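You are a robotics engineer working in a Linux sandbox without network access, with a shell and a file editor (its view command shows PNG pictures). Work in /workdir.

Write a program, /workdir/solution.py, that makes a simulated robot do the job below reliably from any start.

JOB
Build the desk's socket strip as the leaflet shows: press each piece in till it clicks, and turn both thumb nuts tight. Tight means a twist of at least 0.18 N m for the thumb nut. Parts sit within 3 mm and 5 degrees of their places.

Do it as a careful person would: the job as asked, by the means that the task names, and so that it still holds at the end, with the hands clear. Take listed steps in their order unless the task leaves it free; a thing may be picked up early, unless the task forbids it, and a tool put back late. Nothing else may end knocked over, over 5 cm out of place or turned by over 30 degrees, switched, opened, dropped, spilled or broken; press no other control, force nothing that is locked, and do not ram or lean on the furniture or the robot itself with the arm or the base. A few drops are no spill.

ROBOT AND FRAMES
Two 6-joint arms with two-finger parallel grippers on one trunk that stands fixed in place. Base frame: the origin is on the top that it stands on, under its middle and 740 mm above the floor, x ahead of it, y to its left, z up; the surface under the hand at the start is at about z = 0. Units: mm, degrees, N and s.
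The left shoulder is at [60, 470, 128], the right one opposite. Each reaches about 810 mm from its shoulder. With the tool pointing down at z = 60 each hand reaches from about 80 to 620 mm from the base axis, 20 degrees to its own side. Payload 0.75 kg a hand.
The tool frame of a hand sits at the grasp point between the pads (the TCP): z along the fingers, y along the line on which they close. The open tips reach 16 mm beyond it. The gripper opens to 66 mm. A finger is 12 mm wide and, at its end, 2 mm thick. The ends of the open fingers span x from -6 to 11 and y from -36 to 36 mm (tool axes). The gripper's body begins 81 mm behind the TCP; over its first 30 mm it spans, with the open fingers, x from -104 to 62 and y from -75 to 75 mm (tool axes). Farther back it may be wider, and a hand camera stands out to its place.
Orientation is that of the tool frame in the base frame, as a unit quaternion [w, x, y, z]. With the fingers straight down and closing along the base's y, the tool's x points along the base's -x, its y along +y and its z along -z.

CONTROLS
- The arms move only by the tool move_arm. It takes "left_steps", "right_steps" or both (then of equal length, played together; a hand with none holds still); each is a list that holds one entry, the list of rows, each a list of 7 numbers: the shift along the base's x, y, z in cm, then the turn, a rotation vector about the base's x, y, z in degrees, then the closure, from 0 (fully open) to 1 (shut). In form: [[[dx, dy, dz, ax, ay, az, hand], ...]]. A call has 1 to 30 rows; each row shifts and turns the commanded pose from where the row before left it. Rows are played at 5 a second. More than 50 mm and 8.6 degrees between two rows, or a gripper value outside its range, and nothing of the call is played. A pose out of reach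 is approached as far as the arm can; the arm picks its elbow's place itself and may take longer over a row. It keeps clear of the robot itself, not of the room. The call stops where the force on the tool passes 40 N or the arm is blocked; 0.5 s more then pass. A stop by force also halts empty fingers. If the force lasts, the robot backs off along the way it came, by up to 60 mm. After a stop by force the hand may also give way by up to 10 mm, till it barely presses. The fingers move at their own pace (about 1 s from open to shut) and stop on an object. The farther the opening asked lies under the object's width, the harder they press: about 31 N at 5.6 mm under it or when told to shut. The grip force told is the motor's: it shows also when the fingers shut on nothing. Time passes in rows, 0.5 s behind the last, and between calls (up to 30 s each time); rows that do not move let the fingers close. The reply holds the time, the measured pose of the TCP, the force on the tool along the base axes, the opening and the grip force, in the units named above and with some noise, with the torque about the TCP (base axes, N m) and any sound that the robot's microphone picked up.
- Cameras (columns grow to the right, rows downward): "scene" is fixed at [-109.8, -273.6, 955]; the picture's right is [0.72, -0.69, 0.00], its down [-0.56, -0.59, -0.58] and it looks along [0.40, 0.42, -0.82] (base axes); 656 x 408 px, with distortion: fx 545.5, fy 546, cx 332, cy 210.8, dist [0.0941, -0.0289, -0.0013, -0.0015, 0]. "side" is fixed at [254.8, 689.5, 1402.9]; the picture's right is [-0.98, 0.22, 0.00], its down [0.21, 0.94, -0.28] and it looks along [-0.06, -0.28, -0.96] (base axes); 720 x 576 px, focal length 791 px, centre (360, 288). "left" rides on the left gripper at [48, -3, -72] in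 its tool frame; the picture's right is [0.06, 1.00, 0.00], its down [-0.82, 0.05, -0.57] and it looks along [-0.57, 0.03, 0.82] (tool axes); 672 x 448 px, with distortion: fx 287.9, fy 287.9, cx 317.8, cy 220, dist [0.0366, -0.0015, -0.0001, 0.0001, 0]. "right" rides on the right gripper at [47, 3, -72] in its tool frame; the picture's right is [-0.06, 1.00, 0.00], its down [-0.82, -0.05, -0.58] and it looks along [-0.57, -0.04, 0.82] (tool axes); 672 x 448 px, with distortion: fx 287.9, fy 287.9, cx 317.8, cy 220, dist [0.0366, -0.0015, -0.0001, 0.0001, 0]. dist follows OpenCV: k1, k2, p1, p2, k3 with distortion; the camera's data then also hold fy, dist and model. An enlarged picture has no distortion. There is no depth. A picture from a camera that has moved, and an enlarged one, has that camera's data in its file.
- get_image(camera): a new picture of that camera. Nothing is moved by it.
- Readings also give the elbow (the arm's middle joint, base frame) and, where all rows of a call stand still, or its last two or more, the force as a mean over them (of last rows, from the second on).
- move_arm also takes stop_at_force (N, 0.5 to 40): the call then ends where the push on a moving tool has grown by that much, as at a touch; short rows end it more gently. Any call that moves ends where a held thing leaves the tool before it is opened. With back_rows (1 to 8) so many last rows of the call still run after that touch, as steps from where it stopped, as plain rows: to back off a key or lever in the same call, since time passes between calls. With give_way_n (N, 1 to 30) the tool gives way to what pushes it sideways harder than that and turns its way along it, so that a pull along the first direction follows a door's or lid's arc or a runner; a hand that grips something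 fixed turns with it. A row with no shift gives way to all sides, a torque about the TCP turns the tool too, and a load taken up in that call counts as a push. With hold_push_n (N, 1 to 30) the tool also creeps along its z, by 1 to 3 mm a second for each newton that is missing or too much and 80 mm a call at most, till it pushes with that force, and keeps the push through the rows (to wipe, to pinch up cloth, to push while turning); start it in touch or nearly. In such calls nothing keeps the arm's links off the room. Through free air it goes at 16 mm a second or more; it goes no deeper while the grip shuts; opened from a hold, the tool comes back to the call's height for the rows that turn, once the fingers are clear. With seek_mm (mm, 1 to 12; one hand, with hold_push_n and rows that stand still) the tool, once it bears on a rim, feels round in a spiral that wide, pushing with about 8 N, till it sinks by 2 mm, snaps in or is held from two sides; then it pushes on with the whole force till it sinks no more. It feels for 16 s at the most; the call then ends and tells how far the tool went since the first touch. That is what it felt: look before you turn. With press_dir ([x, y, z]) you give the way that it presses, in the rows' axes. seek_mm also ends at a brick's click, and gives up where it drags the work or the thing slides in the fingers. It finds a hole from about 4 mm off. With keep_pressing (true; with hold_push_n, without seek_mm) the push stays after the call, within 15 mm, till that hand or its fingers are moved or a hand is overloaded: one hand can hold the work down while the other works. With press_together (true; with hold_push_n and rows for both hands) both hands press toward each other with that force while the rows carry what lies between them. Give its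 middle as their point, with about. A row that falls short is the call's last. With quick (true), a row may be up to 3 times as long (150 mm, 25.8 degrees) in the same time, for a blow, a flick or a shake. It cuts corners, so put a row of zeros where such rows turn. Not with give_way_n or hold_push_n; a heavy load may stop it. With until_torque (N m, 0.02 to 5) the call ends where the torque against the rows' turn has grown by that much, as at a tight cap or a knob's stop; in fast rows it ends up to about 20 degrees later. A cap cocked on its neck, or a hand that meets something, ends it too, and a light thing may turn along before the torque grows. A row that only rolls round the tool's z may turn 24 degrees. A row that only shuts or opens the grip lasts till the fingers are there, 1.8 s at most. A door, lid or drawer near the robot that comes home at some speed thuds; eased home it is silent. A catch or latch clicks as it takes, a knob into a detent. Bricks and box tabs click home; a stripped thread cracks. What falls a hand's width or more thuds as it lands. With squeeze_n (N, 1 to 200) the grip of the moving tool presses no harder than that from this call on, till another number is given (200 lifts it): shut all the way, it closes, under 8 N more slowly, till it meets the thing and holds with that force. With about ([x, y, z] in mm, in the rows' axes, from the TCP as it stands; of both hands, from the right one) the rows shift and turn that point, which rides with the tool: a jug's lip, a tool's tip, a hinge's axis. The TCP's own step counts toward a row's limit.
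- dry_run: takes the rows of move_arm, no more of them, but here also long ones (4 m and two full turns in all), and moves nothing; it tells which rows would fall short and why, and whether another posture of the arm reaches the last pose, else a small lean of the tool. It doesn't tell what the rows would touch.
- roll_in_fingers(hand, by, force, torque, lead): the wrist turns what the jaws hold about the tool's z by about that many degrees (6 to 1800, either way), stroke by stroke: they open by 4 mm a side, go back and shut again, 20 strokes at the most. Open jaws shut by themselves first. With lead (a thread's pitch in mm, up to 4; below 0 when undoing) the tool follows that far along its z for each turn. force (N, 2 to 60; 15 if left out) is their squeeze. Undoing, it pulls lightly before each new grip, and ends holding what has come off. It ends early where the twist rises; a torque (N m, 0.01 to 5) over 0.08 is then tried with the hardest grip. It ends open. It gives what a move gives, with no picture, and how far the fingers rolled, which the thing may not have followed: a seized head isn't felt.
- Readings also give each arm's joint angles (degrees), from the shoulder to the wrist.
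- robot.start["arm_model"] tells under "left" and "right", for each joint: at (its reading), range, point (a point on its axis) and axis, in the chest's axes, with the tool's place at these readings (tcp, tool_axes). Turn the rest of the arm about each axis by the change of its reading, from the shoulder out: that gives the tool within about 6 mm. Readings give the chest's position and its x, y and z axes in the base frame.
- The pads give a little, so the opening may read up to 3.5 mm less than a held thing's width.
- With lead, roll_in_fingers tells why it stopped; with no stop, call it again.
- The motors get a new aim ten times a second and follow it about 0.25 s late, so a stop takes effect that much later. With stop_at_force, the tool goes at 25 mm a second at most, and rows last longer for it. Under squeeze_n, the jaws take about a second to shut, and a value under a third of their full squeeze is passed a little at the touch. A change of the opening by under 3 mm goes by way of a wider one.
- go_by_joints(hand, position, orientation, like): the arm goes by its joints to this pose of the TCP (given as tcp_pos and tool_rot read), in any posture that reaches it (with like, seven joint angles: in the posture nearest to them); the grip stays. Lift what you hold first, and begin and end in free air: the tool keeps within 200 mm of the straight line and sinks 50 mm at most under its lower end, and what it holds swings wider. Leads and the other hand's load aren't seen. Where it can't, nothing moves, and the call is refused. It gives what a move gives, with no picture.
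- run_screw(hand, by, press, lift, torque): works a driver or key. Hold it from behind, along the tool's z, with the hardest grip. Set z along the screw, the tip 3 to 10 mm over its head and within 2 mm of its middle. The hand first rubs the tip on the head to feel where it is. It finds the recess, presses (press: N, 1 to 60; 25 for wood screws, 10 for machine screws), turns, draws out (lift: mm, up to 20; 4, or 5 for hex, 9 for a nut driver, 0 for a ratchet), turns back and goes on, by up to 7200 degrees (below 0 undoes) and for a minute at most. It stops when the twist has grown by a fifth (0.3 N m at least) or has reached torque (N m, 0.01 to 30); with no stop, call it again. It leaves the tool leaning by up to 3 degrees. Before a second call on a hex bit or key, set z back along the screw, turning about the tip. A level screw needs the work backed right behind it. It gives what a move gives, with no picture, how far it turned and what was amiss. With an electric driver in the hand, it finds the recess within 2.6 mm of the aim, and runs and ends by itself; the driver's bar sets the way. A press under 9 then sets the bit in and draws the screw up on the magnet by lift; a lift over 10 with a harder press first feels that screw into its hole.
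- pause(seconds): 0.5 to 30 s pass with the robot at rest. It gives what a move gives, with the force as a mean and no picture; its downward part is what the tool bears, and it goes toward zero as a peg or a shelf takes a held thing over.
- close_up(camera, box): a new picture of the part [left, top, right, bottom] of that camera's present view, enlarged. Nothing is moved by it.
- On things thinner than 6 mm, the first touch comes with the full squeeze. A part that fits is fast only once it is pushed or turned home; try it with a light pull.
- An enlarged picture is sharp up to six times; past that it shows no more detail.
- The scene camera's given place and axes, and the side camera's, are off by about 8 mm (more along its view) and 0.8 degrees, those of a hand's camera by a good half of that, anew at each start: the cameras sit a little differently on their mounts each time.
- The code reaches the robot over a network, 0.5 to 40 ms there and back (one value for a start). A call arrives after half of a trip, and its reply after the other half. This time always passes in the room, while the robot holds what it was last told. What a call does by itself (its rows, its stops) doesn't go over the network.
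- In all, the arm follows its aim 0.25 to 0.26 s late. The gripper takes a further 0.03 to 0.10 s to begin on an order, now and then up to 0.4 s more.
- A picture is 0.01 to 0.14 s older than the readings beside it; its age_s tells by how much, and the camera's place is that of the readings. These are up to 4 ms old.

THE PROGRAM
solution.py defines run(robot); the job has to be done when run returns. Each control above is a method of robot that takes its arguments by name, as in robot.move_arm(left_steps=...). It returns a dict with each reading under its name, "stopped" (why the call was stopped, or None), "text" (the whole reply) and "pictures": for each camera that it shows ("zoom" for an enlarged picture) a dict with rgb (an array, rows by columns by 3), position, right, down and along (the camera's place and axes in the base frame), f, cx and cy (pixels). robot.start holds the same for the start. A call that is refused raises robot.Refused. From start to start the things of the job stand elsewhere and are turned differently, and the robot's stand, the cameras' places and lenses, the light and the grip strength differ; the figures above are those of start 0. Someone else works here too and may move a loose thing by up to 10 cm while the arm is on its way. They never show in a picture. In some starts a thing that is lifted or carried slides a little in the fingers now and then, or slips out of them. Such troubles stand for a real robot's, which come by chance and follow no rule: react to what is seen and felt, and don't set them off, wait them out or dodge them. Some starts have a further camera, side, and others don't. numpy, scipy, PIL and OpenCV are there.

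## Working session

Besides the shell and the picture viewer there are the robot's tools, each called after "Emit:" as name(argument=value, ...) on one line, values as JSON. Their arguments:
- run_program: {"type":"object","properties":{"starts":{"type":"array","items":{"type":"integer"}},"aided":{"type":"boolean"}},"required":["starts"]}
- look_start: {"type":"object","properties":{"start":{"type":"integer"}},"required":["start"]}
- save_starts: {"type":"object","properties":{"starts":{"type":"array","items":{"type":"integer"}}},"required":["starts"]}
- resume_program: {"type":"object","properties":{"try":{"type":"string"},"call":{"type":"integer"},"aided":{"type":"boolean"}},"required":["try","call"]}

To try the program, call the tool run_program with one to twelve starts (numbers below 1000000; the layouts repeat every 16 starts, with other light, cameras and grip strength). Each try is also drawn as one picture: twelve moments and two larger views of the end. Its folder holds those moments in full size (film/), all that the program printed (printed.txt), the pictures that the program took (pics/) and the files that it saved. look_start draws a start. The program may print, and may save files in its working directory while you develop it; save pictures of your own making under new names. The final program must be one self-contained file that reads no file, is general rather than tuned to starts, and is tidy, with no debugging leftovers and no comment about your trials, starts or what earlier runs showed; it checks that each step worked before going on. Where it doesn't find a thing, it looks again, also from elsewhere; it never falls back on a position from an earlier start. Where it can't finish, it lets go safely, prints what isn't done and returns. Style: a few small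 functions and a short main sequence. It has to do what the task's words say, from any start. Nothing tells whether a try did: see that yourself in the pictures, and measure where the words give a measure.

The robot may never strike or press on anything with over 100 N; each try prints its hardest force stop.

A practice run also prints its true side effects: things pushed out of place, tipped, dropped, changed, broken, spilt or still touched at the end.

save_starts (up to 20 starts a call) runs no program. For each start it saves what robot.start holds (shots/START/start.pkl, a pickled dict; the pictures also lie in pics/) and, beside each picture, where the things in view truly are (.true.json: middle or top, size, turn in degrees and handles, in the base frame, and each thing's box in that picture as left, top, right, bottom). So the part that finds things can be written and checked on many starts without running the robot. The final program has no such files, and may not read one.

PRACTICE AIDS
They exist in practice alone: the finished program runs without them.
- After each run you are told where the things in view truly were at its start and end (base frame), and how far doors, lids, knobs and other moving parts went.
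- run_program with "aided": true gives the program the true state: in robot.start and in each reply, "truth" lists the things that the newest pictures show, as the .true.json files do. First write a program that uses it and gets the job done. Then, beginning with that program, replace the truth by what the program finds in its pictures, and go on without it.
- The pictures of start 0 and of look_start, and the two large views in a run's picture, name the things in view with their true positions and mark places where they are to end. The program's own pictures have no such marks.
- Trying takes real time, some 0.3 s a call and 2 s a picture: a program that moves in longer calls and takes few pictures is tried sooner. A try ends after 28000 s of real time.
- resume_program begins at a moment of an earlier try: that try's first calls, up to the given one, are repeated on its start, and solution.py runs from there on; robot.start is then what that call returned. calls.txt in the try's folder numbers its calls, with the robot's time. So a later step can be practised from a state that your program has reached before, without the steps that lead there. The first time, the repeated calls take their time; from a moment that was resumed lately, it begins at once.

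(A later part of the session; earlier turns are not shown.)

```bash
cd /workdir; cat dev/dbg.py dev/cfg.py dev/p2.py dev/build.sh dev/load.py dev/t17.py dev/mont.py
```

```text
# ---- development only
import pickle, time, traceback, sys
np.set_printoptions(suppress=True, linewidth=200, precision=2)
cv2.setNumThreads(1)
LOG = open('log.txt', 'w')
def log(*a): print(*a, file=LOG, flush=True)
class Recorder:
    def __init__(s, robot):
        s.robot, s.start, s.Refused, s.n, s.t = robot, robot.start, robot.Refused, 0, 0
        s.f = open('calls.pkl', 'wb'); pickle.dump({k: v for k, v in robot.start.items()}, s.f); s.truth = robot.start.get('truth')
    def __getattr__(s, name):
        def call(**kw):
            r = getattr(s.robot, name)(**kw); s.n += 1; s.t = r.get('t', s.t); s.truth = r.get('truth') or s.truth
            slim = dict(r); slim['pictures'] = {k: {**p, 'rgb': cv2.imencode('.png', p['rgb'])[1]} for k, p in r.get('pictures', {}).items()}
            pickle.dump((name, kw, slim), s.f); s.f.flush(); s.last = r
            return r
        return call
def checkpoint(scene, robot, label):
    st = dict(start={k: v for k, v in robot.start.items()}, doubt=scene.doubt, fixtures=[at for _, at in scene.fixtures], done=scene.done, seats=[list(p.seats) for p in scene.parts],
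              things=[(t.pose, t.missing) for t in scene.things], active=scene.active and scene.active.side,
              arms=[{**{k: getattr(a, k) for k in 'errors play closure grasp width mount table_tone joints reading gap last_look'.split()}, 'cam': a.lens.camera, 'held': a.held and scene.parts.index(a.held)} for a in scene.arms])
    pickle.dump(st, open(f'cp{robot.n}.pkl', 'wb')); log(f'== checkpoint {robot.n} t={robot.t} cpu={time.process_time():.0f} {label}')
def restore(robot, path):
    st = pickle.load(open(path, 'rb')); robot.start = st['start']; robot.n = int(path.split('cp')[-1][:-4]); scene = Scene(robot); scene.doubt = st['doubt']; scene.unknown = []
    scene.fixtures += [(furniture_shape(), at) for at in st['fixtures'][1:]]
    for t, (at, m) in zip(scene.things, st['things']): t.pose, t.missing = at, m
    for a, d in zip(scene.arms, st['arms']):
        a.lens.camera = d.pop('cam'); h = d.pop('held'); a.__dict__.update(d); a.held = None if h is None else scene.parts[h]
        if a.side == st['active']: scene.active = a
    for k, seat in st['done']: scene.settle(scene.parts[k], seat)
    return scene
def show(view, items, name):
    im = (255 * np.clip(np.exp(view.tone[..., :1] + np.dstack([-view.tone[..., 2] * 2 / 3, view.tone[..., 2] / 3 - view.tone[..., 1] / 2, view.tone[..., 2] / 3 + view.tone[..., 1] / 2])) * .5, 0, 1) ** .7).astype(np.uint8).copy()
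    for (sh, T), col in zip(items, ((255, 0, 255), (0, 255, 255), (255, 255, 0))):
        for u in view.project(apply(T, edges_seen(view, sh, T)[0])): cv2.circle(im, tuple((u * 16).astype(int)), 10, col, -1, cv2.LINE_AA, 4)
    cv2.imwrite(name, im, [cv2.IMWRITE_JPEG_QUALITY, 88])
FITS = open('fits.pkl', 'wb')
def brief(r): return ' | '.join(l for l in r['text'].split('\n') if not l.startswith(CUR.get('other', 'zz')) and not any(k in l for k in ('tcp_pos', 'tool_rot', 'joint', 'elbow', 'chest', 'contact_force', 'stops so far', 'finger_force'))).replace('; the commanded pose is now the measured one', '').replace(' (the readings are from after the stop)', '')
_locate = locate; CUR = {}
def locate(view, shape, guesses, doubt, tries=3):
    f = _locate(view, shape, guesses, doubt, tries)
    if CUR.get('on') and f and f.score:
        CUR['k'] = CUR.get('k', 0) + 1; name = f"f{CUR['robot'].n:03d}_{CUR['k']}.jpg"; show(view, [(shape, f.pose)], name)
        log(f'   {name} r{shape.radius:.0f} s{f.score:.2f} c{f.colour:.2f} sh{f.share:.2f}', step_to(f.pose, guesses[0]))
        pickle.dump((name, CUR['robot'].n, view.camera, view.arm.table_tone, [(s.planes, s.radius, at) for s, at in view.blockers], f.pose, doubt, shape.radius), FITS); FITS.flush()
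    return f
RESUME='/workdir/runs/013_start4/cp129.pkl'; UPTO=14
def install(scene, arm, seat):
    part, trough = arm.held, scene.trough; CUR['other'] = 'right_' if arm.side == 'left' else 'left_'
    goal = trough.pose @ seat @ arm.grasp
    arm.glide(shift(z=part.entry - 3) @ goal, pace=3)
    log('engaged', step_to(arm.tool, goal))
    nut = 'nut' in part.name
    r = press(arm, 8 if nut else 15, seek_mm=3)
    log('pressed', step_to(arm.tool, goal), arm.gap)
    if not nut and 'heard' not in r:
        r = press(arm, 26); log('pressed', step_to(arm.tool, goal), arm.gap)
    view = scene.snap(arm); check_hold(scene, view); scene.track(view, trough); scene.face(view, None)
    log('held at', step_to(inv(trough.pose) @ view.tool @ inv(arm.grasp), seat))
    if nut:
        checkpoint(scene, scene.robot, 'nut on')
        for k in range(4):
            r = arm.take(scene.robot.roll_in_fingers(hand=arm.side, by=1800, lead=0.8, torque=0.22)); log(brief(r)); log('rolled', step_to(arm.tool, goal), arm.gap)
            if r['stopped']: break
    arm.grip(arm.width + 8); log('opened', step_to(arm.tool, goal), arm.gap); arm.held = None
    arm.glide(HOVER @ arm.tool)
    view = scene.snap(arm); scene.track(view, trough); scene.face(view, None); view.blockers = view.blockers
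    f = locate(view, part.shape, [trough.pose @ seat], spread(1, 1, 4, 2, 2, 2))
    log('seated at', step_to(inv(trough.pose) @ f.pose, seat))
    scene.settle(part, seat)
def run(robot):
    robot = Recorder(robot); CUR['robot'] = robot
    if RESUME: scene = restore(robot, RESUME)
    else:
        scene = Scene(robot)
        for arm in scene.arms: arm.find_mount()
        take_stock(scene, overview(scene)); CUR['on'] = 1
        log([t.name for t in scene.things if t.missing]); find_yellow_end(scene); log(scene.trough.pose); checkpoint(scene, robot, 'survey')
    scene.robot = robot; CUR['on'] = 1
    for part in scene.parts[:UPTO]:
        for k in range(5):
            if part.fitted: break
            holder = [a for a in scene.arms if a.held]
            if holder: deliver(scene, holder[0])
            else: fetch(scene, part)
            checkpoint(scene, robot, part.name)
#!/bin/sh
# usage: build.sh [extra files]
cd /workdir; cat src/[a-y]_*.py > solution.py; for f in "$@"; do cat $f >> solution.py; done; python3 -m py_compile solution.py && wc -l solution.py
import os; os.environ.setdefault('OMP_NUM_THREADS','1'); os.environ.setdefault('OPENBLAS_NUM_THREADS','1')
import glob,sys,pickle,time,json; sys.path.insert(0,'/workdir/dev')
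for f in sorted(glob.glob('/workdir/src/[a-y]_*.py')): exec(compile(open(f).read(),f,'exec'))
from mont import mont
np.set_printoptions(suppress=True,linewidth=200,precision=2)
cv2.setNumThreads(1)
def truth(st):
    T={}
    for f in glob.glob(f'/workdir/shots/{st}/pics/*.true.json'):
        for t in json.load(open(f))['things']: T[(t['name'],tuple(t['centre']))]=t
    return list(T.values())
def draw(view,rgb,items,gain=1.4,im=None,col=(255,0,255)):
    if im is None: im=(255*(rgb[:,:,::-1]/255.)**(1/gain)).astype(np.uint8).copy()
    for sh,T in items:
        for u in view.project(apply(T,edges_seen(view,sh,T)[0])): cv2.circle(im,tuple((u*16).astype(int)),9,col,-1,cv2.LINE_AA,4)
    return im
def versus(thing,tr):
    c=[t for t in tr if thing.name in t['name']]
    if thing.pose is None or not c: return None
    t=min(c,key=lambda t:norm(thing.pose[:3,3]-t['centre'])); d=thing.pose[:3,3]-t['centre']; d[2]+=12*(thing.name=='trough')+2*('switch' in thing.name)
    return np.r_[d,(np.degrees(np.arctan2(thing.pose[1,0],thing.pose[0,0]))-t['yaw']+90)%180-90 if thing.turns<3 else 0]
def calls(folder):
    f=open(f'/workdir/runs/{folder}/calls.pkl','rb'); start=pickle.load(f); L=[]
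    while True:
        try: L.append(pickle.load(f))
        except Exception: return start,L
def unpack(r):
    r=dict(r); r['pictures']={k:{**p,'rgb':cv2.imdecode(p['rgb'],1)} for k,p in r['pictures'].items()}; return r
class Shown:
    def close_up(s,camera,box): return s.reply
def survey_views(folder,most=11):
    rb=Shown(); rb.start,L=calls(folder); sc=Scene(rb); V=[]; n=0
    for name,kw,r in L:
        if name=='move_arm': sc.arms['right_steps' in kw].take(r)
        else:
            arm=sc.arms[kw['camera']=='right']; rb.reply=unpack(r); n+=1
            if n<3: arm.find_mount()
            elif len(V)>=most: break
            else: V.append(sc.snap(arm)); V[-1].rgb=rb.reply['pictures']['zoom']['rgb']
    return sc,V
def true_pose(thing,t):
    c=np.array(t['centre'],float); c[2]-=12*(thing.name=='trough')+2*('switch' in thing.name)
    return shift(*c)@turn('z',t['yaw'])@thing.rests[0]
STARTS=[0,2,3,5,6,7,8,10,12,13]
from load import *
import load
for st in map(int,sys.argv[1:]) if sys.argv[1:] else [0]+list(range(2,15)):
    rb=Shown(); rb.start=pickle.load(open(f'/workdir/shots/{st}/start.pkl','rb')); sc=Scene(rb); tr=truth(st); used=[]; sc.unknown=[]
    for th in sc.things[1:]:
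        t=[t for t in tr if th.name in t['name'] and t not in used][0]; used.append(t); sc.put(th,true_pose(th,t))
    B={0:(362,-40),2:(367,19),3:(314,-83),4:(318,-83),5:(362,-138),6:(361,-134),7:(363,-31),8:(370,-131),10:(370,-134),12:(368,-132),13:(365,-137)}.get(st)
    if B: sc.put(sc.block,shift(*B,12)); sc.fixtures.append((furniture_shape(),shift(*B,12)))
    out=[]; t0=time.process_time()
    for p in sc.parts:
        o=p.name[:3]+p.name.split()[-1][0]+':'
        for k in range(4):
            try: arm,i=choose_grasp(sc,p)
            except Trouble: o+='STUCK'; break
            sc.active=arm; g=p.grasps[i]; o+=f'{arm.side[0].upper()}{180-tilt(p.pose@g):.0f}'
            (c,),(seat,)=seat_options(sc,arm,p,g[None],p.widths[i:i+1])
            if c>RELAY+8:
                c2,at=stopover_option(sc,arm,p,g,p.widths[i],*stopovers(sc,p))
                if c2<c: p.pose=at; o+=f'>{180-tilt(at@g):.0f}({at[0,3]:.0f},{at[1,3]:.0f},{tilt(at):.0f})'; continue
            o+=f'>{180-tilt(seat@g):.0f}c{c:.0f}'; break
        p.pose=None; sc.trough.shape.add(p.shape,seat); p.seats[:]=[s for s in p.seats if norm(s[:3,3]-seat[:3,3])>1]; out.append(o)
    print(st,f'{time.process_time()-t0:.0f}s',' '.join(out),flush=True)
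import sys,cv2,numpy as np,os
def mont(fs,out,cols=3,w=672,gain=1.0):
    ims=[]
    for f in fs:
        im=cv2.imread(f) if isinstance(f,str) else f
        im=cv2.resize(im,(w,int(w*im.shape[0]/im.shape[1])),interpolation=cv2.INTER_AREA if w<im.shape[1] else cv2.INTER_CUBIC)
        if gain!=1: im=(255*(im/255.)**(1/gain)).astype(np.uint8)
        if isinstance(f,str): cv2.putText(im,os.path.basename(f)[:-4],(5,20),0,0.6,(0,255,255),2)
        ims.append(im)
    h=max(i.shape[0] for i in ims)
    ims=[np.pad(i,((0,h-i.shape[0]),(0,0),(0,0))) for i in ims]
    while len(ims)%cols: ims.append(np.zeros_like(ims[0]))
    cv2.imwrite(out,np.vstack([np.hstack(ims[i:i+cols]) for i in range(0,len(ims),cols)]))
if __name__=='__main__':
    mont(sys.argv[5:],sys.argv[1],int(sys.argv[2]),int(sys.argv[3]),float(sys.argv[4]))
```

```bash
cd /workdir; ls runs/015_start4 | head -80; ls runs/015_start4/film; cat runs/015_start4/log.txt | cut -c1-260 | sed -n 1,140p
```

```text
calls.pkl
calls.txt
cp136.pkl
cp155.pkl
cp163.pkl
cp180.pkl
cp187.pkl
cp201.pkl
cp208.pkl
cp223.pkl
cp229.pkl
cp237.pkl
cp242.pkl
cp250.pkl
cp261.pkl
cp267.pkl
cp274.pkl
cp293.pkl
cp300.pkl
cp315.pkl
cp323.pkl
cp329.pkl
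cp338.pkl
cp357.pkl
cp365.pkl
cp370.pkl
cp378.pkl
cp397.pkl
cp405.pkl
cp411.pkl
cp418.pkl
cp432.pkl
f131_1.jpg
f133_2.jpg
f138_3.jpg
f138_4.jpg
f140_5.jpg
f140_6.jpg
f145_7.jpg
f145_8.jpg
f152_10.jpg
f152_9.jpg
f155_11.jpg
f155_12.jpg
f158_13.jpg
f160_14.jpg
f166_15.jpg
f166_16.jpg
f168_17.jpg
f168_18.jpg
f173_19.jpg
f173_20.jpg
f177_21.jpg
f177_22.jpg
f180_23.jpg
f180_24.jpg
f182_25.jpg
f184_26.jpg
f189_27.jpg
f189_28.jpg
f191_29.jpg
f191_30.jpg
f194_31.jpg
f194_32.jpg
f198_33.jpg
f198_34.jpg
f201_35.jpg
f201_36.jpg
f203_37.jpg
f205_38.jpg
f210_39.jpg
f210_40.jpg
f211_41.jpg
f211_42.jpg
f216_43.jpg
f216_44.jpg
f223_45.jpg
f223_46.jpg
f229_47.jpg
f229_48.jpg
00_234s.png
01_262s.png
02_292s.png
03_308s.png
04_345s.png
05_502s.png
06_604s.png
07_702s.png
08_809s.png
09_854s.png
10_956s.png
11_1060s.png
   f131_1.jpg r36 s0.97 c0.84 sh1.00 [ 2.55 -1.46  0.31  0.16 -0.11 -0.59]
   f133_2.jpg r36 s0.98 c0.81 sh1.00 [ 0.25  0.91 -0.48  0.26 -0.13 -0.04]
== checkpoint 136 t=242.9 cpu=2 green charging module
   f138_3.jpg r36 s0.95 c0.81 sh0.96 [-0.82  1.57  0.25  0.3   0.09  0.04]
   f138_4.jpg r188 s0.81 c0.79 sh0.17 [-0.48  0.87  0.93  0.16 -0.24 -0.06]
miss [-2.38  0.99 -7.37 -0.35 -0.11 -0.13]
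miss [ 0.46  0.54 -3.36  0.02  0.15 -0.12]
   f140_5.jpg r36 s0.94 c0.81 sh0.97 [ 0.14 -0.14 -0.03 -0.27 -0.    0.08]
   f140_6.jpg r188 s0.85 c0.78 sh0.17 [ 0.09  0.62 -0.27 -0.25 -0.07 -0.01]
miss [  0.39   1.4  -12.32   0.05   0.09  -0.21]
miss [-1.25 -0.32  2.61 -0.13  0.04  0.19]
miss [ 0.93  1.16 -3.64  0.21 -0.06 -0.2 ]
miss [-0.92 -0.95  3.25 -0.15  0.39  0.08]
   f145_7.jpg r36 s0.95 c0.81 sh0.95 [-0.28 -0.23  0.29 -0.38 -0.09 -0.05]
   f145_8.jpg r188 s0.79 c0.79 sh0.16 [ 0.03 -0.35  0.02  0.1  -0.03  0.01]
miss [ 1.84 -0.74 -2.55  0.28 -0.29  0.22]
miss [-0.65 -0.72  0.77 -0.07  0.07  0.02]
miss [ 0.52  0.61  0.55  0.18 -0.13 -0.26]
miss [-0.88  0.28 -1.11  0.01  0.25  0.39]
engaged [ 0.15 -0.37 11.36  0.01 -0.11 -0.32]
t: 262.0 | left_mean force: [-1.19, 0.32, 7.29] | left_wrist_torque: [-0.13, -0.02, 0.01] | left_finger_gap: 43.6 | the left tool went since the first touch: [0.0, 0.0, -5.8] | heard: snap | stopped in row 10 (left hand): it sank and bears again, or is held fr
pressed [-0.13 -0.32 -0.35 -0.06 -0.17 -0.51] 43.6
   f152_9.jpg r36 s0.94 c0.81 sh0.95 [ 0.04  0.5   0.24  1.05  0.07 -0.1 ]
   f152_10.jpg r188 s0.78 c0.66 sh0.21 [-0.02  0.71 -0.57 -0.15 -0.08 -0.08]
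held at [ 0.47  0.13  0.31  0.06  1.14 -0.54]
opened [-0.11 -0.68  0.05  0.09 -0.13 -0.49] 53.0
   f155_11.jpg r188 s0.75 c0.66 sh0.34 [-0.17 -0.13  0.53 -0.03 -0.05  0.01]
   f155_12.jpg r36 s0.99 c0.81 sh1.00 [ 0.09 -0.44  0.38  0.66 -0.12 -0.47]
seated at [ 0.44  0.08  0.38  0.12  0.66 -0.47]
== checkpoint 155 t=265.0 cpu=4 green charging module
   f158_13.jpg r36 s0.84 c0.84 sh1.00 [ 0.57 -0.13  0.71  0.34 -0.13 -0.76]
   f160_14.jpg r36 s0.84 c0.86 sh1.00 [-0.18 -0.13 -0.38 -0.01  0.13 -0.09]
== checkpoint 163 t=278.9 cpu=4 blue network module
   f166_15.jpg r36 s0.84 c0.91 sh1.00 [-0.57 -0.46  0.9   0.01 -0.21 -0.31]
   f166_16.jpg r188 s0.98 c0.81 sh0.09 [ 1.3  -1.31  0.52 -0.08 -0.4  -0.29]
miss [ -2.59  -3.51 -10.21  -0.6   -0.46   0.24]
miss [ 1.18 -0.39 -0.34 -0.01  0.05  0.32]
   f168_17.jpg r36 s0.83 c0.93 sh0.96 [-0.09 -0.01  0.07  0.04 -0.26  0.15]
   f168_18.jpg r188 s0.94 c0.86 sh0.09 [-0.21  0.01 -0.41 -0.36 -0.08  0.07]
miss [ 1.12 -0.02 -9.12 -0.4   0.28  0.25]
miss [ 0.64  1.58  0.5   0.01 -0.43 -0.28]
miss [-1.68 -0.24 -1.2   0.24  0.48  0.18]
miss [ 2.2  -0.82  3.05 -0.33 -0.44 -0.29]
   f173_19.jpg r36 s0.80 c0.92 sh0.96 [-0.12 -0.08  0.34 -0.08  0.19 -0.14]
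   f173_20.jpg r188 s0.88 c0.86 sh0.10 [0.01 0.02 1.01 0.5  0.03 0.11]
miss [-1.42 -0.43 -3.42  0.63  0.11  0.43]
miss [ 0.51 -0.17  1.8  -0.12 -0.16  0.11]
engaged [ 0.23 -1.53 12.94 -0.27 -0.1  -0.15]
t: 299.3 | left_mean force: [-1.23, 3.41, 7.8] | left_wrist_torque: [0.13, 0.21, 0.01] | left_finger_gap: 44.4 | the left tool went since the first touch: [0.0, 0.1, -6.2] | heard: snap | stopped in row 10 (left hand): it sank and bears again, or is held from 
pressed [-0.13 -0.29 -0.76 -0.63 -0.39  0.03] 44.4
   f177_21.jpg r36 s0.83 c0.88 sh0.77 [0.01 0.54 0.26 1.   0.05 0.33]
   f177_22.jpg r188 s0.89 c0.86 sh0.12 [ 0.01 -0.07 -0.77 -0.12 -0.35  0.02]
held at [0.01 0.05 0.08 0.04 0.51 0.32]
opened [ 0.09 -0.37 -0.13 -0.51  0.07  0.  ] 53.5
   f180_23.jpg r188 s0.76 c0.46 sh0.17 [ 0.02 -0.19  0.49  0.   -0.05 -0.02]
   f180_24.jpg r36 s0.79 c0.91 sh0.83 [ 0.03 -0.2  -0.08  0.17  0.17  0.17]
seated at [ 0.2   0.03 -0.08 -0.17  0.17  0.17]
== checkpoint 180 t=302.3 cpu=6 blue network module
   f182_25.jpg r187 s0.98 c0.94 sh0.61 [ 2.53 -1.06  0.6   0.02 -0.06  0.17]
   f184_26.jpg r187 s0.89 c0.92 sh0.62 [ 0.13 -0.44 -0.07  0.1  -0.05 -0.  ]
== checkpoint 187 t=311.4 cpu=7 face frame
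   f189_27.jpg r187 s0.79 c0.93 sh0.57 [-0.46 -0.64  0.97 -0.21 -0.24  0.24]
   f189_28.jpg r188 s0.88 c0.86 sh0.63 [ 0.39 -0.82  1.15 -0.13 -0.08  0.09]
miss [  0.95   1.74 -11.18   0.27   0.44  -0.45]
miss [-1.74 -0.92 -0.02  0.35  0.23  0.05]
   f191_29.jpg r187 s0.79 c0.94 sh0.57 [-0.17 -0.31 -0.13 -0.04 -0.06 -0.01]
   f191_30.jpg r188 s0.86 c0.80 sh0.63 [ 0.05  0.11 -0.13 -0.02 -0.08  0.01]
miss [-1.67 -0.41 -9.17  0.38  0.24  0.06]
miss [ 0.37  0.71  0.56 -0.15 -0.09  0.01]
miss [-0.25  0.43 -0.25 -0.06 -0.    0.01]
   f194_31.jpg r187 s0.78 c0.93 sh0.56 [-0.11  0.08 -0.25  0.04 -0.04 -0.02]
   f194_32.jpg r188 s0.86 c0.83 sh0.62 [ 0.11  0.01 -0.43  0.02  0.02  0.02]
miss [-0.07  0.38 -0.52 -0.07  0.07  0.04]
engaged [-0.22  0.26 28.06 -0.24 -0.25 -0.09]
t: 327.6 | left_mean force: [-0.98, 1.46, 7.11] | left_wrist_torque: [-0.18, 0.1, -0.01] | left_finger_gap: 57.5 | the left tool went since the first touch: [0.6, -4.0, -28.1] | stopped in row 10 (left hand): it sank and bears again, or is held from two sides
pressed [ 0.28 -3.33 -1.05 -1.84 -0.29 -0.05] 57.5
t: 330.1 | left_mean force: [-4.37, 8.2, 22.9] | left_wrist_torque: [0.45, 0.78, -0.04] | left_finger_gap: 57.5
pressed [ 0.19 -4.   -2.07 -2.54 -0.72  0.14] 57.5
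   f198_33.jpg r187 s0.83 c0.95 sh0.46 [ 0.13 -0.27  1.16  2.84  0.55 -0.08]
   f198_34.jpg r188 s0.79 c0.84 sh0.49 [ 0.35  0.51  0.36  0.22 -0.33  0.12]
held at [ 5.37  0.31 -1.24 -0.08  0.05 -0.05]
opened [ 4.37 -4.6  -1.96 -3.12 -0.98 -0.12] 65.7
   f201_35.jpg r188 s0.62 c0.83 sh0.63 [ 0.2  -0.22  1.02  0.13 -0.33  0.08]
   f201_36.jpg r187 s0.85 c0.93 sh0.54 [ 0.26 -1.32 -1.98 -0.61 -0.03 -0.18]
seated at [ 1.33  0.25 -1.98  0.03 -0.61 -0.18]
== checkpoint 201 t=333.1 cpu=10 face frame
   f203_37.jpg r15 s0.58 c1.00 sh1.00 [ 2.99  1.43 -2.08  0.28  0.58  0.06]
   f205_38.jpg r15 s0.64 c1.00 sh1.00 [ 0.18  0.04 -0.5   0.06  0.05  2.6 ]
== checkpoint 208 t=344.8 cpu=10 thumb nut
   f210_39.jpg r15 s0.71 c0.98 sh0.89 [-0.13 -0.59 -1.43 -0.76 -0.62 -0.21]
   f210_40.jpg r189 s0.65 c0.93 sh0.16 [-0.96 -0.26  1.79  0.15 -0.35  0.66]
miss [-0.33  0.39 -3.23 -0.02 -0.83  0.33]
   f211_41.jpg r15 s0.72 c0.98 sh0.89 [-0.   -0.02  0.01 -0.06 -0.02 -0.25]
   f211_42.jpg r189 s0.65 c0.92 sh0.15 [ 0.02  0.01 -0.2  -0.06 -0.19  0.03]
miss [ -0.41   0.48 -12.23  -0.03  -1.     0.61]
miss [-1.57 -0.83  1.87 -0.02  0.57  0.38]
miss [ 1.57 -0.67  0.17 -0.12 -0.32 -0.26]
miss [-2.23  1.48 -2.32  0.13  0.35  0.01]
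   f216_43.jpg r15 s0.70 c0.99 sh0.87 [-0.01 -0.15  0.01  0.15 -0.45 -0.14]
   f216_44.jpg r189 s0.62 c0.91 sh0.15 [-0.1  -0.6   0.01  0.01 -0.1   0.06]
miss [ 0.8  -0.08 -4.12  0.55  0.17  0.39]
miss [-0.86 -0.82  3.1  -0.72  0.05 -0.36]
miss [ 0.53  1.19 -3.85  0.43 -0.04 -0.11]
miss [-0.11 -0.91  4.68 -0.04  0.09  0.26]
engaged [-0.59 -0.83  8.88 -0.16  0.28 -0.1 ]
t: 362.1 | left_mean force: [-0.15, 0.69, 7.92] | left_wrist_torque: [0.12, -0.14, 0.02] | left_finger_gap: 24.3 | the left tool went since the first touch: [0.7, -0.8, -6.0] | stopped in row 9 (left hand): it sank and bears again, or is held from two sides
pressed [-0.15 -1.72  3.03  0.11  0.26 -0.09] 24.3
   f223_45.jpg r15 s0.64 c0.99 sh0.88 [ 0.04  0.33  0.15 -0.22  0.04 -0.03]
   f223_46.jpg r189 s0.67 c0.96 sh0.14 [ 1.04  0.31 -0.44 -0.12 -0.08 -0.46]
held at [ 1.79  0.13  3.31 -0.34 -0.02  0.27]
== checkpoint 223 t=362.1 cpu=12 nut on
t: 433.9 | left_mean force: [1.01, -2.63, -0.08] | left_wrist_torque: [-0.03, -0.03, 0.0] | left_finger_gap: 66.1 | fingers rolled: 880.0 | strokes: 6
rolled [  -7.83    1.1     4.56   -3.9     2.38 -157.3 ] 66.1
t: 502.4 | left_mean force: [-0.26, 0.64, -0.68] | left_wrist_torque: [0.08, 0.05, 0.01] | left_finger_gap: 66.1 | fingers rolled: 550.0 | strokes: 4
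rolled [  -9.22    2.43    1.75   -4.73    2.05 -174.84] 66.1
t: 573.1 | left_mean force: [0.39, -0.7, 0.14] | left_wrist_torque: [0.03, 0.0, 0.0] | left_finger_gap: 38.7 | fingers rolled: 756.0 | strokes: 7 | stopped: the twist at the wrist rose to the torque asked for
rolled [-11.03   3.61  -0.21   0.68   0.68  20.25] 38.7
opened [-11.14   3.6   -0.3    0.73   0.78  20.25] 33.6
   f229_47.jpg r189 s0.75 c0.77 sh0.27 [-5.    4.74  0.14 -0.11  0.22 -1.88]
   f229_48.jpg r15 s0.89 c0.96 sh0.78 [ 0.01 -1.1  -2.54  1.25  2.37  0.25]
seated at [ 1.09  0.03 -2.54 -2.39  1.2   0.25]
== checkpoint 229 t=575.8 cpu=13 thumb nut
   f232_49.jpg r15 s0.58 c1.00 sh1.00 [ 0.54  6.46 -0.39 -0.36 -0.14  1.6 ]
   f234_50.jpg r15 s0.63 c1.00 sh1.00 [ 0.43  0.31  0.91 -0.05 -0.46 -2.1 ]
== checkpoint 237 t=593.6 cpu=14 thumb nut
   f239_51.jpg r15 s0.70 c1.00 sh0.82 [ 0.13  2.51 -2.76  3.47  0.38  0.05]
== checkpoint 242 t=603.9 cpu=14 thumb nut
   f245_52.jpg r15 s0.55 c1.00 sh1.00 [-1.01 -8.86 -1.85  0.58  0.23  1.03]
   f247_53.jpg r15 s0.67 c1.00 sh1.00 [-0.52  0.41 -0.7   0.38  0.41  1.52]
== checkpoint 250 t=620.2 cpu=15 thumb nut
   f252_54.jpg r15 s0.71 c0.98 sh0.85 [ 1.25 -0.67 -1.34 -0.44 -0.36  0.  ]
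   f252_55.jpg r189 s0.77 c0.50 sh0.30 [-0.18  0.27  3.37 -0.29 -0.12  0.2 ]
miss [ 0.6   5.15 -4.68 -0.09  0.02  0.38]
miss [ 1.59 -0.08 -1.23 -0.06 -0.31 -0.11]
   f254_56.jpg r15 s0.75 c0.98 sh0.83 [ 0.33 -0.27 -0.35 -0.11 -0.21 -0.08]
   f254_57.jpg r189 s0.76 c0.49 sh0.26 [ 0.05 -0.01 -0.36  0.16 -0.03  0.01]
miss [ 1.28  0.01 -9.94  0.23 -0.12 -0.03]
miss [-1.28 -0.21  0.27  0.03  0.28 -0.12]
miss [ 0.06  1.14 -0.05  0.11  0.13 -0.01]
miss [-0.28  0.2  -0.27  0.26  0.22 -0.  ]
```

View /workdir/start0/pics/000_scene.png

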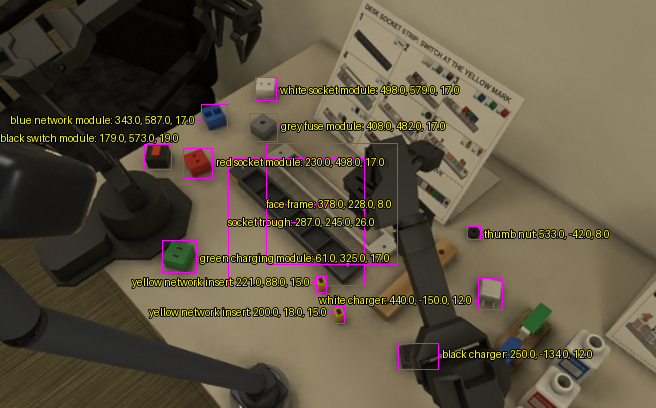

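```bash
cd /workdir; cat runs/015_start4/log.txt | cut -c1-300 | sed -n '141,400p' | grep -v '^miss' | grep -v '^   f' ; ls v | head -80; ls runs/015_start4 | grep -v '^f[0-9]' | grep -v '^cp'
```

```text
engaged [ 0.2   0.77  8.91  0.34  0.03 -0.03]
t: 638.0 | left_mean force: [-1.3, 2.02, 9.84] | left_wrist_torque: [0.12, -0.12, 0.02] | left_finger_gap: 24.0 | the left tool went since the first touch: [2.0, -2.9, -6.3] | stopped in row 10 (left hand): it sank and bears again, or is held from two sides
pressed [ 2.34 -1.85  1.33  0.6  -0.13 -0.11] 24.0
held at [ 1.4   2.36  2.44  0.65 -0.3  -0.37]
== checkpoint 261 t=638.0 cpu=17 nut on
t: 702.2 | left_mean force: [0.05, -0.08, -0.18] | left_wrist_torque: [0.01, 0.02, -0.01] | left_finger_gap: 38.7 | fingers rolled: 1060.0 | strokes: 7
rolled [   2.45   -1.75    0.19   -1.61    2.33 -156.56] 38.7
t: 765.6 | left_mean force: [-0.72, 1.15, 0.18] | left_wrist_torque: [-0.03, 0.04, 0.01] | left_finger_gap: 38.7 | fingers rolled: 900.0 | strokes: 6
rolled [   3.5    -2.21   -1.32   -1.55    1.98 -154.13] 38.7
t: 801.6 | left_mean force: [0.38, 0.02, 0.59] | left_wrist_torque: [0.03, 0.05, 0.03] | left_finger_gap: 38.7 | fingers rolled: 226.0 | strokes: 4 | stopped: the twist at the wrist rose to the torque asked for
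rolled [ 2.79 -2.2  -2.44  0.87 -0.74 29.62] 38.7
opened [ 2.58 -2.12 -2.33  0.9  -0.63 29.5 ] 34.0
seated at [-0.17  1.1  -2.5  -2.51 -0.7   0.28]
== checkpoint 267 t=804.2 cpu=17 thumb nut
== checkpoint 274 t=814.7 cpu=18 yellow network insert
engaged [-0.3  -0.75 14.14 -0.28  0.07  0.19]
t: 833.4 | left_mean force: [-1.15, 2.65, 6.81] | left_wrist_torque: [0.12, -0.12, -0.04] | left_finger_gap: 13.7 | the left tool went since the first touch: [0.2, 0.2, -1.2] | heard: snap | stopped in row 10 (left hand): it sank and bears again, or is held from two sides
pressed [ 0.31 -0.43  0.4  -0.25  0.04  0.27] 13.7
held at [ 0.37 -0.51  0.46 -4.89  0.09 -0.44]
opened [ 0.27 -0.68  0.26 -0.44 -0.15  0.25] 22.8
seated at [ 0.12 -0.59  1.64  0.81  0.08 -0.  ]
== checkpoint 293 t=836.5 cpu=21 yellow network insert
== checkpoint 300 t=847.9 cpu=21 yellow network insert
engaged [ 0.66  0.07 12.93  0.12 -0.05  0.01]
t: 861.3 | left_mean force: [-1.55, 2.69, 7.07] | left_wrist_torque: [-0.06, 0.01, 0.0] | left_finger_gap: 15.6 | the left tool went since the first touch: [-0.5, 0.5, -1.0] | heard: snap | stopped in row 10 (left hand): it sank and bears again, or is held from two sides
pressed [-0.62 -0.53 -0.61  0.16 -0.23  0.17] 15.6
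held at [-0.45 -0.23  0.17 -0.15  2.89 -0.11]
opened [-0.65 -0.37 -0.5  -0.05 -0.11  0.21] 24.9
seated at [-0.37 -0.2   0.49 -0.39  1.46  0.04]
== checkpoint 315 t=864.6 cpu=23 yellow network insert
== checkpoint 323 t=879.8 cpu=24 orange fuse carrier
== checkpoint 329 t=897.5 cpu=26 orange fuse carrier
== checkpoint 338 t=916.8 cpu=27 orange fuse carrier
engaged [ 0.33 -0.48 12.42 -0.59 -0.14 -0.19]
t: 935.5 | left_mean force: [0.17, 0.22, 8.49] | left_wrist_torque: [0.07, -0.07, -0.01] | left_finger_gap: 13.9 | the left tool went since the first touch: [0.0, -0.1, -3.9] | heard: snap | stopped in row 10 (left hand): it sank and bears again, or is held from two sides
pressed [ 0.85 -1.49 -4.02 -0.92 -0.47  0.02] 13.9
held at [ 1.73  1.24 -3.78  0.16  0.04 -0.18]
opened [ 0.37 -2.61 -3.58 -1.12 -0.31  0.03] 23.6
seated at [-0.09  0.19 -1.71 -0.71  1.71 -0.16]
== checkpoint 357 t=938.4 cpu=28 orange fuse carrier
== checkpoint 365 t=952.2 cpu=29 white charger
== checkpoint 370 t=960.3 cpu=29 white charger
== checkpoint 378 t=975.5 cpu=30 white charger
engaged [ 0.41  0.09 15.26 -0.   -0.14  0.09]
t: 996.9 | left_mean force: [-1.1, 0.14, 7.23] | left_wrist_torque: [0.0, -0.17, -0.01] | left_finger_gap: 35.9 | the left tool went since the first touch: [0.0, -0.4, -10.9] | heard: snap | stopped in row 10 (left hand): it sank and bears again, or is held from two sides
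pressed [-0.36 -0.25 -0.97 -0.26  0.42  0.09] 35.9
held at [ 0.56 -0.29 -0.64 -0.69 -0.47  0.62]
opened [-0.25 -0.53 -0.71 -0.38  0.55  0.1 ] 44.6
seated at [ 0.88 -0.23 -0.06 -1.36 -0.49  0.13]
== checkpoint 397 t=999.9 cpu=32 white charger
== checkpoint 405 t=1013.8 cpu=33 black charger
== checkpoint 411 t=1026.4 cpu=33 black charger
== checkpoint 418 t=1035.7 cpu=34 black charger
engaged [-0.32 -0.87 15.65  0.1  -0.16 -0.17]
t: 1053.5 | left_mean force: [-2.3, 2.62, 7.46] | left_wrist_torque: [0.04, 0.15, 0.06] | left_finger_gap: 35.6 | the left tool went since the first touch: [0.9, -0.8, -6.3] | stopped in row 10 (left hand): it sank and bears again, or is held from two sides
pressed [ 0.12 -1.01  3.92  0.76 -1.05 -0.57] 35.6
t: 1056.0 | left_mean force: [-5.16, 10.26, 20.39] | left_wrist_torque: [0.53, 0.13, 0.22] | left_finger_gap: 36.0 | heard: snap
pressed [ 3.67 -1.3  -2.8  -0.23 -2.83 -0.5 ] 36.0
held at [ 1.13  3.76  1.05  4.71  0.26 -0.59]
opened [ 3.57 -1.96 -0.96 -0.38 -2.86 -0.65] 44.8
seated at [ 0.87  2.68 -3.3  -1.59  0.69 -0.21]
== checkpoint 432 t=1059.9 cpu=36 black charger
a.png
b.png
leaf.png
scene0.png
scene12.png
scene6.png
side0.png
side12.png
side6.png
calls.pkl
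calls.txt
film
film.png
fits.pkl
log.txt
pics
printed.txt
solution.py
```

View /workdir/v/leaf.png

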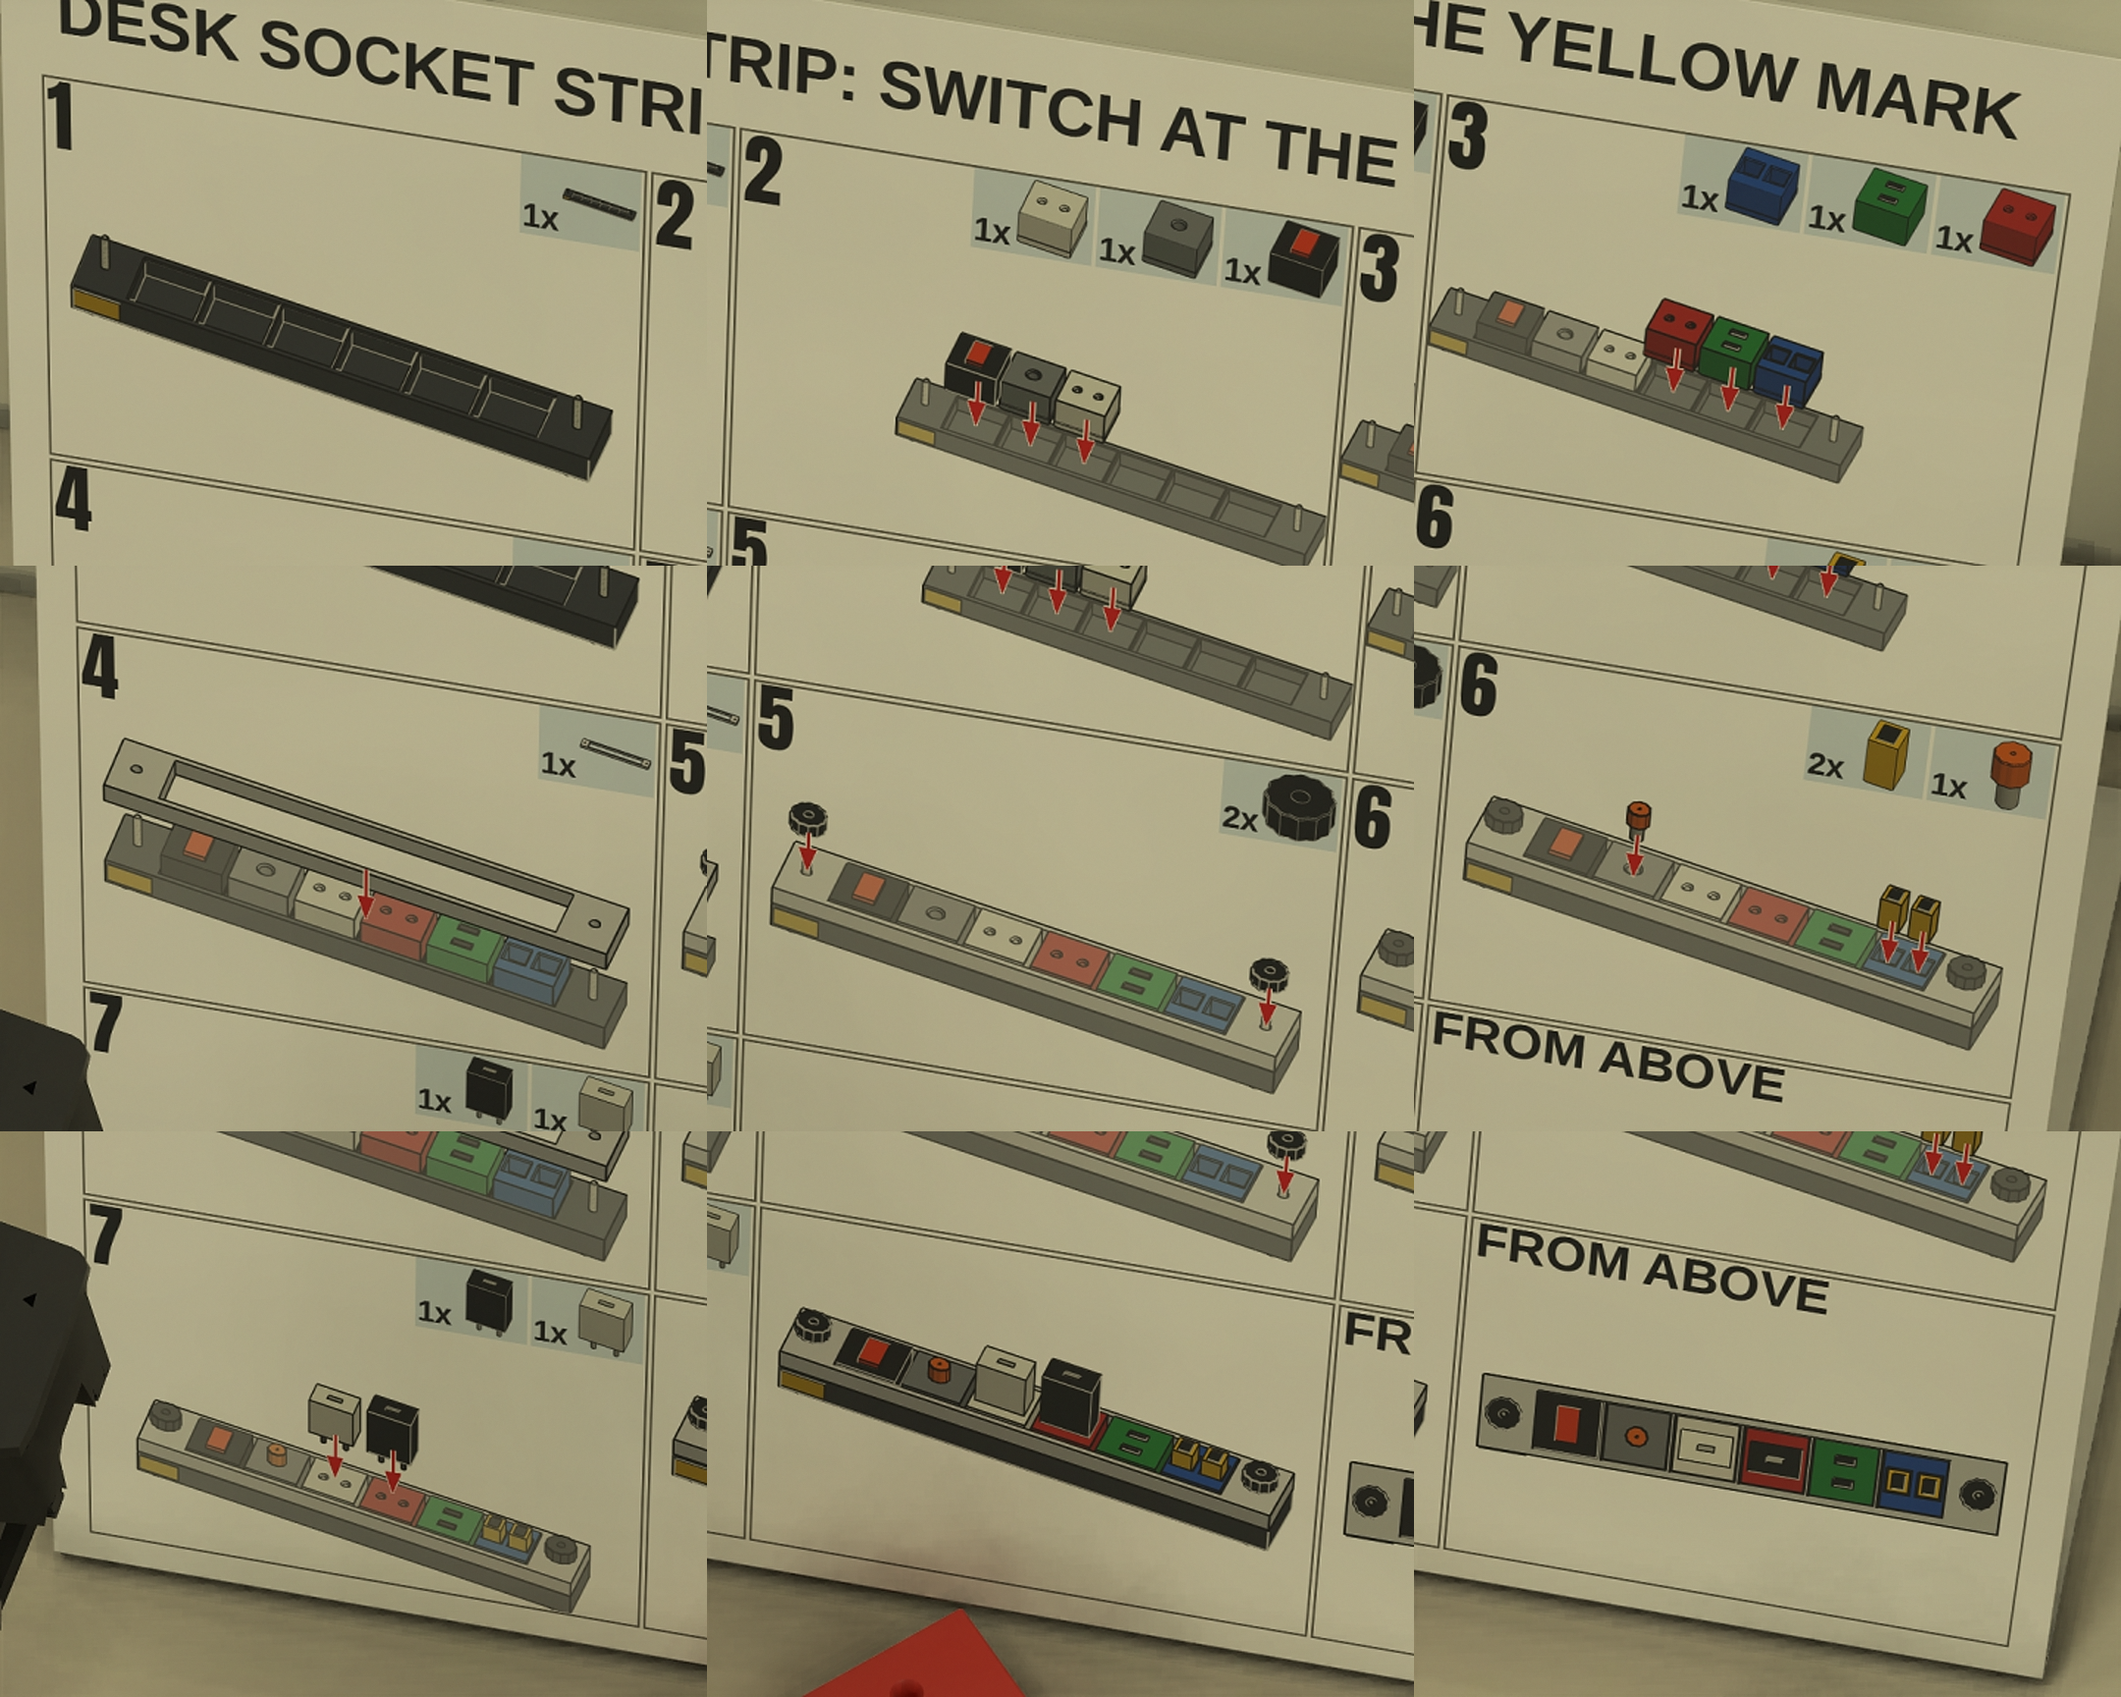

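View /workdir/runs/015_start4/film.png

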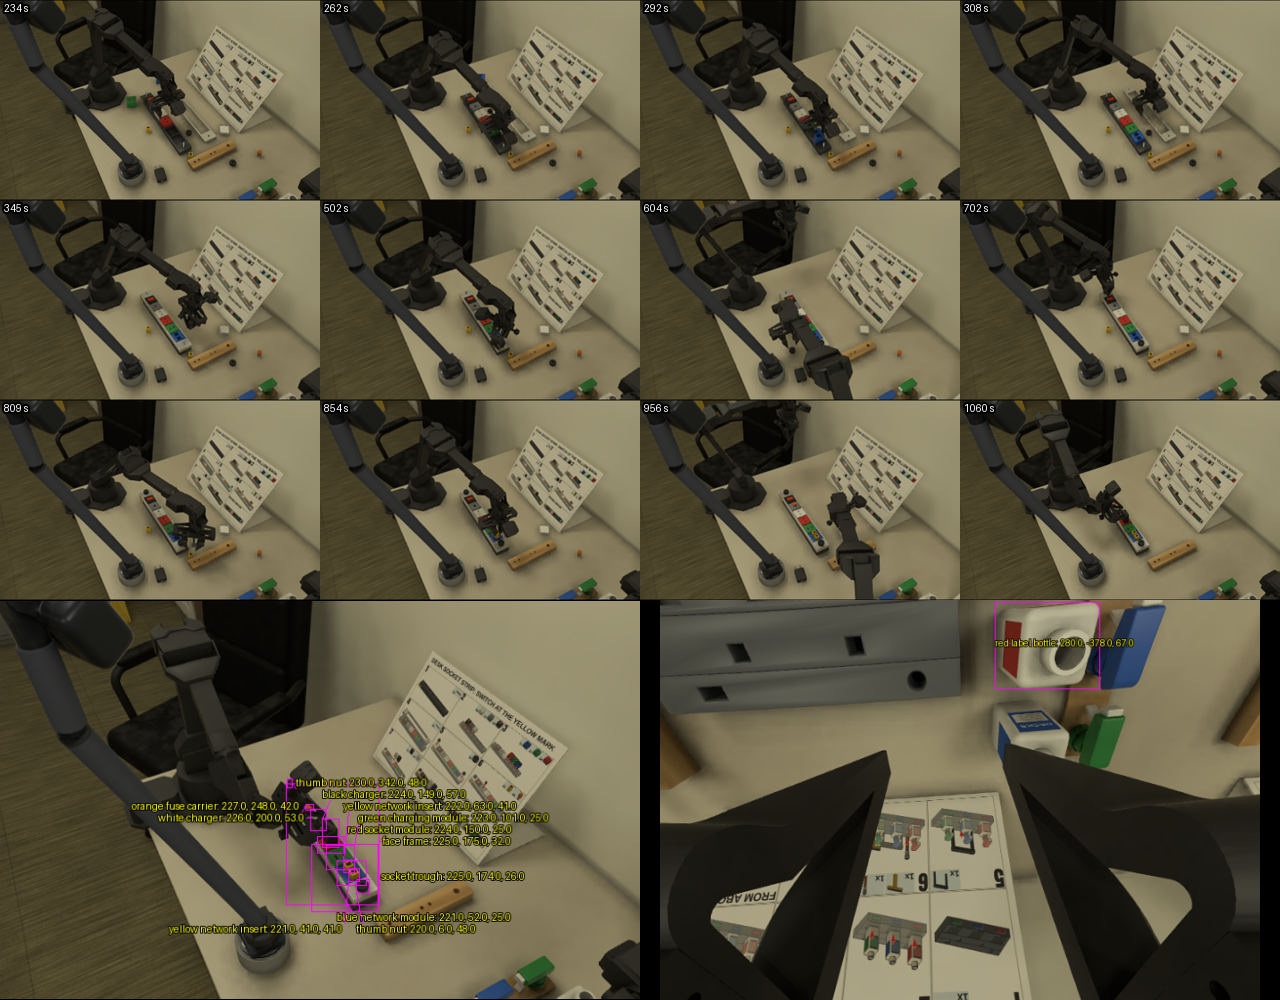

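```bash
cd /workdir/runs; for d in 009_* 013_* 015_*; do echo $d $(stat -c '%w' $d | cut -c12-19) $(stat -c '%y' $d/calls.pkl $d/film.png 2>/dev/null| cut -c12-19) $(tail -1 $d/calls.txt | cut -c1-60); done; du -sh . ; df -h /workdir | tail -1; cat 015_start4/calls.txt | sed -n '130,160p' | cut -c1-150; cat 015_start4/printed.txt | tail
```

```text
009_start0 20:09:17 20:10:30 00:00:00 28 50.5 s close_up
009_start10 20:09:21 20:10:30 00:00:00 28 51.5 s close_up
009_start12 20:08:55 20:10:13 00:00:00 28 51.0 s close_up
009_start13 20:08:55 20:10:13 00:00:00 28 50.9 s close_up
009_start2 20:08:54 20:10:10 00:00:00 28 51.0 s close_up
009_start3 20:09:41 20:10:54 00:00:00 28 50.7 s close_up
009_start5 20:09:19 20:10:32 00:00:00 28 51.4 s close_up
009_start6 20:09:18 20:10:28 00:00:00 28 51.7 s close_up
009_start7 20:09:38 20:10:51 00:00:00 28 50.5 s close_up
009_start8 20:08:54 20:10:08 00:00:00 28 51.2 s close_up
013_start0 21:22:11 21:27:43 00:00:00 120 223.4 s move_arm
013_start4 21:22:16 21:28:31 00:00:00 135 239.8 s move_arm
015_start4 21:36:56 21:58:40 00:00:00 432 1059.9 s close_up
964M	.
/dev/vda        252G  2.5G   79G   3% /
130 237.0 s move_arm
131 237.0 s close_up
132 238.7 s move_arm
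133 238.8 s close_up
134 240.0 s move_arm
135 241.3 s move_arm
136 242.9 s move_arm
137 246.7 s move_arm
138 246.7 s close_up
139 248.2 s move_arm
140 248.2 s close_up
141 250.2 s move_arm
142 251.1 s move_arm
143 252.0 s move_arm
144 253.0 s move_arm
145 253.0 s close_up
146 254.2 s move_arm
147 255.1 s move_arm
148 256.1 s move_arm
149 257.0 s move_arm
150 258.1 s move_arm
151 262.0 s move_arm
152 262.0 s close_up
153 263.5 s move_arm
154 265.0 s move_arm
155 265.0 s close_up
156 272.0 s move_arm
157 272.7 s move_arm
158 272.7 s close_up
159 274.4 s move_arm
160 274.4 s close_up
```

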